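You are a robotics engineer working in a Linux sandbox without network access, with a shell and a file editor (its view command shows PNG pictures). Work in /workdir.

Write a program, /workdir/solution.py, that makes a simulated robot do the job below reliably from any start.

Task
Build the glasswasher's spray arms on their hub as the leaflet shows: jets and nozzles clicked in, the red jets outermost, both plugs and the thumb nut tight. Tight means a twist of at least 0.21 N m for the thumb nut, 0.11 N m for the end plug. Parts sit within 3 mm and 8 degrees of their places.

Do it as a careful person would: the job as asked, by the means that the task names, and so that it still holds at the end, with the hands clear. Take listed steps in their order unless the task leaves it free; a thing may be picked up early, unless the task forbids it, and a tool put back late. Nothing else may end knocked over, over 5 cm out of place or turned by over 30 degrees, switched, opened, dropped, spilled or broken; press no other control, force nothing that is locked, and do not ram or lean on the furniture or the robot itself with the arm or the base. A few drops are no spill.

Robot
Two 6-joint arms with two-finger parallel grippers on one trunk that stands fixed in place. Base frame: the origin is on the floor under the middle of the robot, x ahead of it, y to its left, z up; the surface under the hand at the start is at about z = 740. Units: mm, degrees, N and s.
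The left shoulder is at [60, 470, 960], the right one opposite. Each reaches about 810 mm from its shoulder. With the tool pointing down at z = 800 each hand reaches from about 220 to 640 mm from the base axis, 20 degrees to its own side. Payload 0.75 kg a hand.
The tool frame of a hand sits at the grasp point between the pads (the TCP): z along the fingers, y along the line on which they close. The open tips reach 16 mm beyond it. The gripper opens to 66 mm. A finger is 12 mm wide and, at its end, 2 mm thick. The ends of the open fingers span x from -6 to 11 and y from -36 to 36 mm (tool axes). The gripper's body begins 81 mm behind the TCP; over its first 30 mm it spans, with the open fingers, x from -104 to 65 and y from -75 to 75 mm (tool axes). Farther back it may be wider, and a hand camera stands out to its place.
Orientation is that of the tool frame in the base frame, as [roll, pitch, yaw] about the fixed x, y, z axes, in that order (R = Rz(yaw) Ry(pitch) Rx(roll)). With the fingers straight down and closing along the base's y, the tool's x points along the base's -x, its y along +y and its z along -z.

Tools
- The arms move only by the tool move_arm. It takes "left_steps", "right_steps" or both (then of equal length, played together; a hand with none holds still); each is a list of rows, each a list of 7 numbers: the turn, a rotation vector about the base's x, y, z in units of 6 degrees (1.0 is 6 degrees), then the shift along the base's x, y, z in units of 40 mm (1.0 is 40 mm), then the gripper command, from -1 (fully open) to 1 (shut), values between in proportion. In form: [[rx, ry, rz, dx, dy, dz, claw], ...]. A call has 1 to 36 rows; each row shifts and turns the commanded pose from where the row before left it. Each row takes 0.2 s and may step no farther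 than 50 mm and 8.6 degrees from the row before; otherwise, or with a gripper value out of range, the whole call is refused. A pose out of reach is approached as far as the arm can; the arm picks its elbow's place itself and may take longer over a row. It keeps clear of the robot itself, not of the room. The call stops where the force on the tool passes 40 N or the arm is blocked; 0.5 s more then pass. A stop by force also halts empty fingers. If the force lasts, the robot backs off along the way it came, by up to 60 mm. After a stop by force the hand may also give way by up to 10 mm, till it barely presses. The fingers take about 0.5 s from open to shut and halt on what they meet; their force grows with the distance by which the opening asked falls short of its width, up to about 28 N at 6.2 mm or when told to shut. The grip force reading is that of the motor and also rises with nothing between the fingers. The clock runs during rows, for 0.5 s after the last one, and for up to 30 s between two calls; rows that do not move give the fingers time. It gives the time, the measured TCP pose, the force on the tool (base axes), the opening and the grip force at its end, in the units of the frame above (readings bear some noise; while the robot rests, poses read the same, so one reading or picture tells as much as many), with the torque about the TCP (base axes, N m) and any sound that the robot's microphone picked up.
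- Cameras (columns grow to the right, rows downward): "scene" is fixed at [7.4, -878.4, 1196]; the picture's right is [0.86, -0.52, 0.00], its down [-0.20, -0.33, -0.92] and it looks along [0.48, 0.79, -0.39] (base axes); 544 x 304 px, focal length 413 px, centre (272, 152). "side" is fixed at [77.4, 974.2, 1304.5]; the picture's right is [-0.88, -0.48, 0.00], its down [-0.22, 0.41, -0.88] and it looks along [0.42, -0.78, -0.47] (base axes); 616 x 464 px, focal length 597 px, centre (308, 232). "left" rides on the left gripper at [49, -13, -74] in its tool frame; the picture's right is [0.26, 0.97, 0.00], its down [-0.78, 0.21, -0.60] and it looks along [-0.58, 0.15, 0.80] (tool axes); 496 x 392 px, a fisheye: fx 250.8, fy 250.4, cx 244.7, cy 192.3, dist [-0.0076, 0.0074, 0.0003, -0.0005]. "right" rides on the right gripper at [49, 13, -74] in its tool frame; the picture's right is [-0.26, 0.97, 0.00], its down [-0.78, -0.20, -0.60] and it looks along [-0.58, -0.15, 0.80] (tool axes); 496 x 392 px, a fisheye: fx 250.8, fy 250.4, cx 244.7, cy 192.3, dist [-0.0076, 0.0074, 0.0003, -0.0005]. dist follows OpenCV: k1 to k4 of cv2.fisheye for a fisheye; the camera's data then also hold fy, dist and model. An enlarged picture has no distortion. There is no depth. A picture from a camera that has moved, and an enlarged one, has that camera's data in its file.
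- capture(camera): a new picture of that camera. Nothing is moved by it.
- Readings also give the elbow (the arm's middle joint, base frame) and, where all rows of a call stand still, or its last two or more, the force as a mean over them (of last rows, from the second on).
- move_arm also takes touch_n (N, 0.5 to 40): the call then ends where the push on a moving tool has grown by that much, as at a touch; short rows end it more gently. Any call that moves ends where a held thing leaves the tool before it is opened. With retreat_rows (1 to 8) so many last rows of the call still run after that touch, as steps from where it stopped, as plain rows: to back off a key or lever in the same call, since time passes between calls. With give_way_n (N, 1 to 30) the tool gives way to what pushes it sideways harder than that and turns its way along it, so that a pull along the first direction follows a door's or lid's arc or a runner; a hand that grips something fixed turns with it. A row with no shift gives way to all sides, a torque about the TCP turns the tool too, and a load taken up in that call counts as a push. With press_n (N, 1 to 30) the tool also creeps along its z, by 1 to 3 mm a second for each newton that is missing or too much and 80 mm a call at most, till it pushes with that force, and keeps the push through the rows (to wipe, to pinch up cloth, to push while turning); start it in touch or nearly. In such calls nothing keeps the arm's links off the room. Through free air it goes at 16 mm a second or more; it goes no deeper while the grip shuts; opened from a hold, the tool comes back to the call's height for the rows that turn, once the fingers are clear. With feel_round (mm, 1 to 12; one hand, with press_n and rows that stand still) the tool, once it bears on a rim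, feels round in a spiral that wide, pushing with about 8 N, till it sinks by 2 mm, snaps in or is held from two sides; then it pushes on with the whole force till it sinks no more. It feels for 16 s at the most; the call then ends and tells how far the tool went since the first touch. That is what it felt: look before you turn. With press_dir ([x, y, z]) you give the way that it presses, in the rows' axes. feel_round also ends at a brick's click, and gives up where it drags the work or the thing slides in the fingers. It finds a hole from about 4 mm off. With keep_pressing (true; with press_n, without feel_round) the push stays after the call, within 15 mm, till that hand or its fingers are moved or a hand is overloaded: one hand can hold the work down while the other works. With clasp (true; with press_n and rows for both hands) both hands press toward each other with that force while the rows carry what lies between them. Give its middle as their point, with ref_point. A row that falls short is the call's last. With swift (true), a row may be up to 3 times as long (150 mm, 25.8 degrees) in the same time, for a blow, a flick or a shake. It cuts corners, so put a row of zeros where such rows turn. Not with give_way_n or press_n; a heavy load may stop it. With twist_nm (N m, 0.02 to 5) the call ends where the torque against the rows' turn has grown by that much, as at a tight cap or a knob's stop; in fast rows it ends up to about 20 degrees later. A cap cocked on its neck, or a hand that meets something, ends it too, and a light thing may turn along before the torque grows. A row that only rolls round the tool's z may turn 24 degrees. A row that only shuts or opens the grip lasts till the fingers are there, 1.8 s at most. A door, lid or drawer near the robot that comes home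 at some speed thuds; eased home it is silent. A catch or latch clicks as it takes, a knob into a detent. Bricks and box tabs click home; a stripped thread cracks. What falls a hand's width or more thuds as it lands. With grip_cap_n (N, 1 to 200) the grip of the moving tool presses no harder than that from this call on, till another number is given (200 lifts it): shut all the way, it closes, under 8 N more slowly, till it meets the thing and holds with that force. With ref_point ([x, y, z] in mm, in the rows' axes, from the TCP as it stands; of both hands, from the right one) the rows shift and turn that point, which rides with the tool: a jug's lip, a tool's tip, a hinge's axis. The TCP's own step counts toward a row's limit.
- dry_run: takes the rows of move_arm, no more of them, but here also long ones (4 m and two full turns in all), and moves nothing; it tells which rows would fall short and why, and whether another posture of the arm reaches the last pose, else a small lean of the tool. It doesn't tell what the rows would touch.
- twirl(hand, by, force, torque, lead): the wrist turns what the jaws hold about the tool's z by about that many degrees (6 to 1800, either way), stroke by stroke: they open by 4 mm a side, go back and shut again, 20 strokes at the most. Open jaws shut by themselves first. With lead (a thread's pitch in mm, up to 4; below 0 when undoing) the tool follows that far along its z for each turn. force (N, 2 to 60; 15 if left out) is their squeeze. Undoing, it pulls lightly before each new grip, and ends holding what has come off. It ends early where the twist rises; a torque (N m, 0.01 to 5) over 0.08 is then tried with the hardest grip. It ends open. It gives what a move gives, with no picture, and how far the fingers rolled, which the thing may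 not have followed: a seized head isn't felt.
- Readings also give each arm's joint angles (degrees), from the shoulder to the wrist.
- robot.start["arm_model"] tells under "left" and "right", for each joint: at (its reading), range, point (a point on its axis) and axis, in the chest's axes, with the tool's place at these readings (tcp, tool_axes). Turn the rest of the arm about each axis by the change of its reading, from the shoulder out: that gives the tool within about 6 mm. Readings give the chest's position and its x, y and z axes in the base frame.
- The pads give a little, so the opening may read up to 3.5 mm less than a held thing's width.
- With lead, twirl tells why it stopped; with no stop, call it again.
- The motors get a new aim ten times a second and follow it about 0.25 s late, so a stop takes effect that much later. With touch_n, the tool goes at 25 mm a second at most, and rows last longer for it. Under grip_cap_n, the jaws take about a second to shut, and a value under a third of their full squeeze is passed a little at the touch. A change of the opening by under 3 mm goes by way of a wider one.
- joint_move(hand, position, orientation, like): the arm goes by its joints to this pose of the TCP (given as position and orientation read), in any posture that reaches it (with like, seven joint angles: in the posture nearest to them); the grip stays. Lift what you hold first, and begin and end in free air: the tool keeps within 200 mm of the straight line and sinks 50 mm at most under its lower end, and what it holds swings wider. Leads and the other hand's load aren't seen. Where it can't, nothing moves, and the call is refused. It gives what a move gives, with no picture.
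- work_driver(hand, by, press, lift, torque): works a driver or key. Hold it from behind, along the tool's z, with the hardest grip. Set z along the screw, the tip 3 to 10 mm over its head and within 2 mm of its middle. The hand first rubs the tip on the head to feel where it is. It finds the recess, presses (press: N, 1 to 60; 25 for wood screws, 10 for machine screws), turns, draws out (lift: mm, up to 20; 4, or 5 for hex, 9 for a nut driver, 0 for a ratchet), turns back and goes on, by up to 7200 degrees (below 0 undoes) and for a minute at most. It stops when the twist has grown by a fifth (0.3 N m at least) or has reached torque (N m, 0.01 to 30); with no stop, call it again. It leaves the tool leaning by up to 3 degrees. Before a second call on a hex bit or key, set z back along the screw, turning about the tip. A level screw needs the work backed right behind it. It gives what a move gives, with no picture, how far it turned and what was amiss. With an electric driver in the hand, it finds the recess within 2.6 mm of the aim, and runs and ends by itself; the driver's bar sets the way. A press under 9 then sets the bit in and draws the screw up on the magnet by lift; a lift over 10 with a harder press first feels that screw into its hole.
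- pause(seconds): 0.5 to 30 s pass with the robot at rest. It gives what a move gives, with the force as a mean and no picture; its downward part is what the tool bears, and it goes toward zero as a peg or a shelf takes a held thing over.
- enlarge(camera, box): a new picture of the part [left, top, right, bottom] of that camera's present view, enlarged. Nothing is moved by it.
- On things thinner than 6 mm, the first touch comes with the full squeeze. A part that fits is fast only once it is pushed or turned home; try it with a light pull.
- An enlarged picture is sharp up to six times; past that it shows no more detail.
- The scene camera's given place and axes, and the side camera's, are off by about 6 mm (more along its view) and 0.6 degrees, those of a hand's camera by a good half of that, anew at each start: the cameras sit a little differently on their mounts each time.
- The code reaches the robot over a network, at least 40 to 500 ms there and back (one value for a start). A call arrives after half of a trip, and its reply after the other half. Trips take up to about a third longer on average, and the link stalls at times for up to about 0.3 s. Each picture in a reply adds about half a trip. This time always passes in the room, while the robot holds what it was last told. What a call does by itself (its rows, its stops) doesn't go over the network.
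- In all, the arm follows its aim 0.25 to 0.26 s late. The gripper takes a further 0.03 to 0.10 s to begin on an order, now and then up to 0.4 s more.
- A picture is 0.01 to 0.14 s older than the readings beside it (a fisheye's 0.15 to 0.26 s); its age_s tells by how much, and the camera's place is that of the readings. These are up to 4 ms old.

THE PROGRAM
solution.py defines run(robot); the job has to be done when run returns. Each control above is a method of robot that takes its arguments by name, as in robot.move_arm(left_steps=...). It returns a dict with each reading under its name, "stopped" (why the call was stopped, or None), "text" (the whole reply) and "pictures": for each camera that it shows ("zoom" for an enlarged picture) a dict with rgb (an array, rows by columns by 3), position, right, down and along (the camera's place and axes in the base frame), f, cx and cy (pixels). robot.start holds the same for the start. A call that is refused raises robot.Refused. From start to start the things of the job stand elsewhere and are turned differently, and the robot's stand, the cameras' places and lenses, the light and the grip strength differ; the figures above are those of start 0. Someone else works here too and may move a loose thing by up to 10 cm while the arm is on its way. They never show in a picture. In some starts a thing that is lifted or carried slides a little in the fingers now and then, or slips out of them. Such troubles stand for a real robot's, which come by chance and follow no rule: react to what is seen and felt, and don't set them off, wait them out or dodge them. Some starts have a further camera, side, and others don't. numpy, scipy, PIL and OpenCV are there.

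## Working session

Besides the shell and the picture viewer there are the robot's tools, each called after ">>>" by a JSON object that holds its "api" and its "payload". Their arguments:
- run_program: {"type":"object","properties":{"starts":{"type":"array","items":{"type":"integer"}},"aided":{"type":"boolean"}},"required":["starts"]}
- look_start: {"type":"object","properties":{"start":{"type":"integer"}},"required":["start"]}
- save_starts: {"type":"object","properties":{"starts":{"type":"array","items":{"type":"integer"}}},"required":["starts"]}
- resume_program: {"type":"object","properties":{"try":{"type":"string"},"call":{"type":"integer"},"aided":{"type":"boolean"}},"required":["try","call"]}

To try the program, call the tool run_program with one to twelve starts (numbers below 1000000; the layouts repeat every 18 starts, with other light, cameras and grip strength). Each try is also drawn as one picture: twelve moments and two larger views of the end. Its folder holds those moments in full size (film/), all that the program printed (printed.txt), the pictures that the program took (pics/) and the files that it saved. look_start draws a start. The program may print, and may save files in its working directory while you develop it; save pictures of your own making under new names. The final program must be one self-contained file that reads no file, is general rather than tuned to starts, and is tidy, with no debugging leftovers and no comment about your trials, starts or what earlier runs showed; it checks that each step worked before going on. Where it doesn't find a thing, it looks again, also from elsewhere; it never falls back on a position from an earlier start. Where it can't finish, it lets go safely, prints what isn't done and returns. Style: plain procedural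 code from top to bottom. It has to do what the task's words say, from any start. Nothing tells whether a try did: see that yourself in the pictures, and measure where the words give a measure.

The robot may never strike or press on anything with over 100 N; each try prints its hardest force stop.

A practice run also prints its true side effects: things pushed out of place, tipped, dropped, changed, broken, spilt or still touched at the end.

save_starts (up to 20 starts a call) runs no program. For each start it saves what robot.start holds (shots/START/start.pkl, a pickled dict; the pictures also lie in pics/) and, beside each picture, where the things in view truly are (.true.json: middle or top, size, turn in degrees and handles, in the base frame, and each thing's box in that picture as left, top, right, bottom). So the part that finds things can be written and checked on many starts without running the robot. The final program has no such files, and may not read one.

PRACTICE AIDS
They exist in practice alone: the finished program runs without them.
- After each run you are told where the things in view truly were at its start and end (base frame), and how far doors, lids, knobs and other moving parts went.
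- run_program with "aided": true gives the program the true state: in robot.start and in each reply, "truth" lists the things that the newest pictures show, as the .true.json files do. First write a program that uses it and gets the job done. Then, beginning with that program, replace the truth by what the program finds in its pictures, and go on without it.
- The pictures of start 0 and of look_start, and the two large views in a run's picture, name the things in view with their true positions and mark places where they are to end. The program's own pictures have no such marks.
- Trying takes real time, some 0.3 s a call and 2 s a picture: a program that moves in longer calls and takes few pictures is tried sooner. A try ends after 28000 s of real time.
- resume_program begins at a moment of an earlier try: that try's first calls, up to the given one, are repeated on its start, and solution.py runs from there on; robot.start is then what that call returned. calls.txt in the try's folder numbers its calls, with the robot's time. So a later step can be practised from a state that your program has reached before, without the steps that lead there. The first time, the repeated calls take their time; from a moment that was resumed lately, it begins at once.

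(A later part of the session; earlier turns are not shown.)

View /workdir/dev/z1.png

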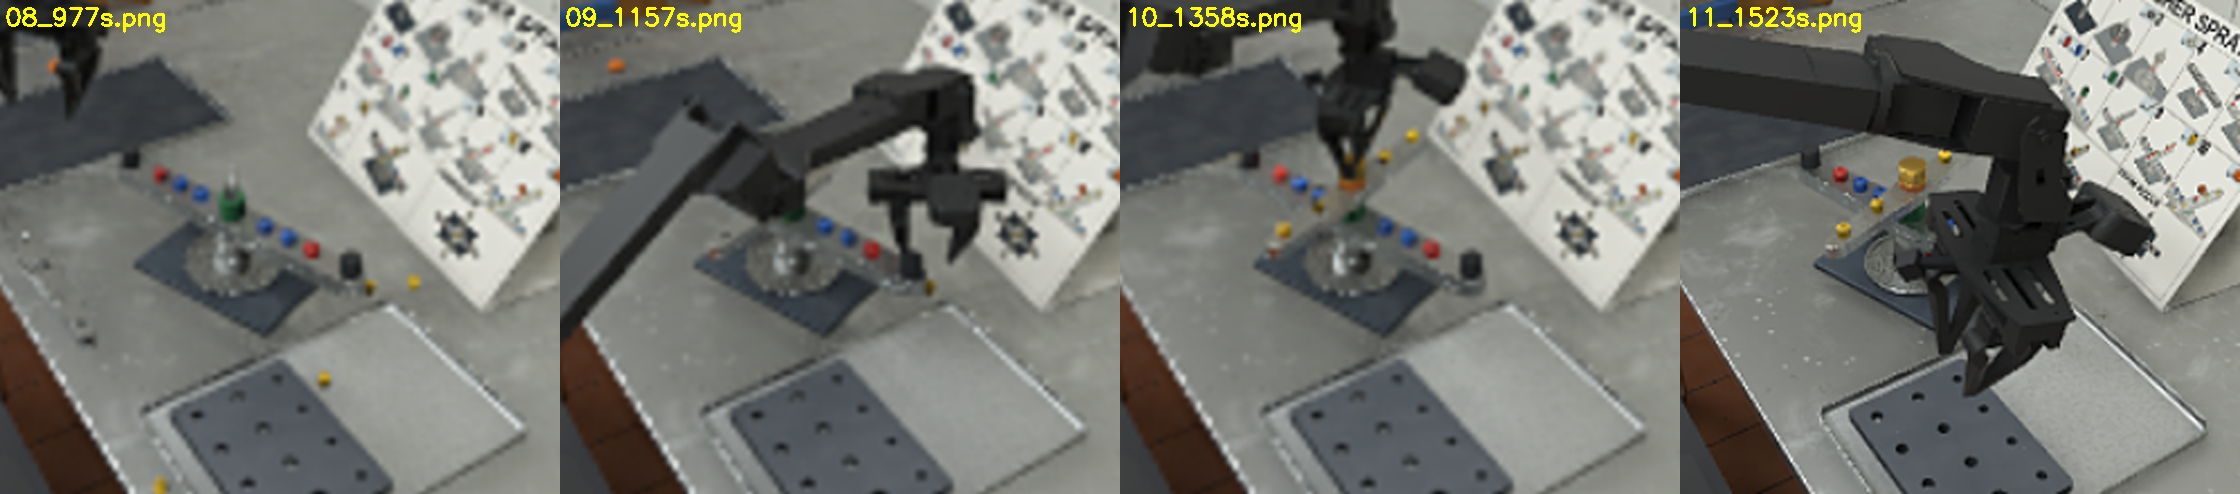

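```bash
cd /workdir && cmp solution.py runs/043_start145/solution.py && cmp solution.py runs/042_start122/solution.py && echo same; sed -n 2318,2356p solution.py; sed -n 2405,2470p solution.py; head -22 solution.py
```

```text
same
    """Turns the tool about the part's axis from its present azimuth to another one."""
    now = azimuth + wrap(bearing(true_pose(hand)[1][:, 1]) - 90 - azimuth)
    arc = grid(grip[:1], grip[1:2], np.linspace(now, azimuth, int(abs(now - azimuth) / 10) + 2)[1:], [0])
    return follow([(hand, joints_of(hand, *grip_pose(part, arc)))], speed, **options)


def proves_tight(hand, part, grip, needed):
    """Turns on in small steps till the wrist's twist is well over what is needed, or stays over it as the pads slip."""
    twists = []
    for step in range(1, 10):
        if not swing(hand, part, grip, grip[2] - 5 * step, 30) or not is_gripped(hand):
            return False
        twists.append(wrist_twist(hand))
        if twists[-1] > 1.25 * needed + 0.12:
            return True
    return np.median(twists) > needed + 0.05


def turn_down(hand, part, stroke):
    """Turns a part that stands between the open fingers, stroke by stroke; True once it is tight."""
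    first, needed, resisted = stroke[0], TWIST[part.kind], False
    pressed = posed(part, part.place - 1.5 * UP, part.axes)
    while part.turned < MOST_TURN:
        part.turned += first[2] - stroke[-1, 2]
        set_jaws(hand, 0)
        if not is_gripped(hand):
            break
        tight = resisted and proves_tight(hand, pressed, first, needed)
        resisted = not resisted and not (swing(hand, pressed, first, stroke[-1, 2], 45, twist_nm=needed + 0.08)
                                         and wrist_twist(hand) < needed)
        if not is_gripped(hand):
            break
        relax(hand)
        set_jaws(hand, part.shape.width + 12)
        if tight or not swing(hand, part, first, first[2], 45):
            return tight
    return False


        survey()
    else:
        carry_out(leg, step if leg.goal is seat else None)


def make_fast(step):
    """Screws down or presses home a part that sits on its carrier; True once it is fast."""
    if STEPS[step][0] in TWIST:
        return tighten(step)
    return STEPS[step][0] not in CLICKING or has_clicked() or press_home(step)


def work_on(step):
    """One try at a step; True once it is done."""
    for hand in world.hands:
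        if hand.held and not is_lost(hand):
            set_aside(hand)
    if step not in world.fitted:
        bring(step)
    return step in world.fitted and make_fast(step)


def build():
    """Works on the first open step till none is left; a part that is heard to pop out opens its step again."""
    while len(world.done) < len(STEPS):
        step, world.heard = min(set(range(len(STEPS))) - world.done), ""
        note_setback(f"part {step + 1}, a {STEPS[step][0]}, could not be fitted", 36)
        try:
            if work_on(step):
                world.fitted[step].proud = 0.0
                world.done.add(step)
        except world.robot.Refused:
            for hand in world.hands:
                anchor(hand)
        if "pop" in world.heard:
            world.done -= {other for other in world.done if STEPS[other][0] in CLICKING}
        for hand in world.hands if step in world.done else ():
            hand.failures = []


def stand_down(hand):
    """Sets down what the hand still holds and takes the hand clear of the work."""
    try:
        if hand.held:
            set_aside(hand)
        park(hand)
    except (RuntimeError, world.robot.Refused) as trouble:
        print(f"The {hand.name} hand could not be cleared: {trouble}")


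def run(robot):
    set_up(robot)
    try:
        for hand in world.hands:
            anchor(hand)
        survey()
        prepare_site()
        build()
    except (RuntimeError, robot.Refused) as trouble:
        print(f"Stopped: {trouble}")
    for hand in world.hands if world.hub else ():
        stand_down(hand)
    left_over = [kind for step, (kind, *_) in enumerate(STEPS) if step not in world.done]
    print("Not done: " + ", ".join(left_over) if left_over else "The spray arms are built.")
"""Builds the glasswasher's spray arms on their hub, in the order of the leaflet."""
from types import SimpleNamespace as Record

import cv2
import numpy as np
from numpy.lib.stride_tricks import sliding_window_view
from scipy.fft import fft2, ifft2
from scipy.ndimage import gaussian_filter, gaussian_filter1d
from scipy.sparse import coo_matrix
from scipy.sparse.csgraph import dijkstra
from scipy.spatial import cKDTree
from scipy.spatial.transform import Rotation

HANDS = ("left", "right")
TABLE = 740.0
UP = np.array([0.0, 0.0, 1.0])
world = Record()


# ---------------------------------------------------------------- geometry

def turn(vector):
```

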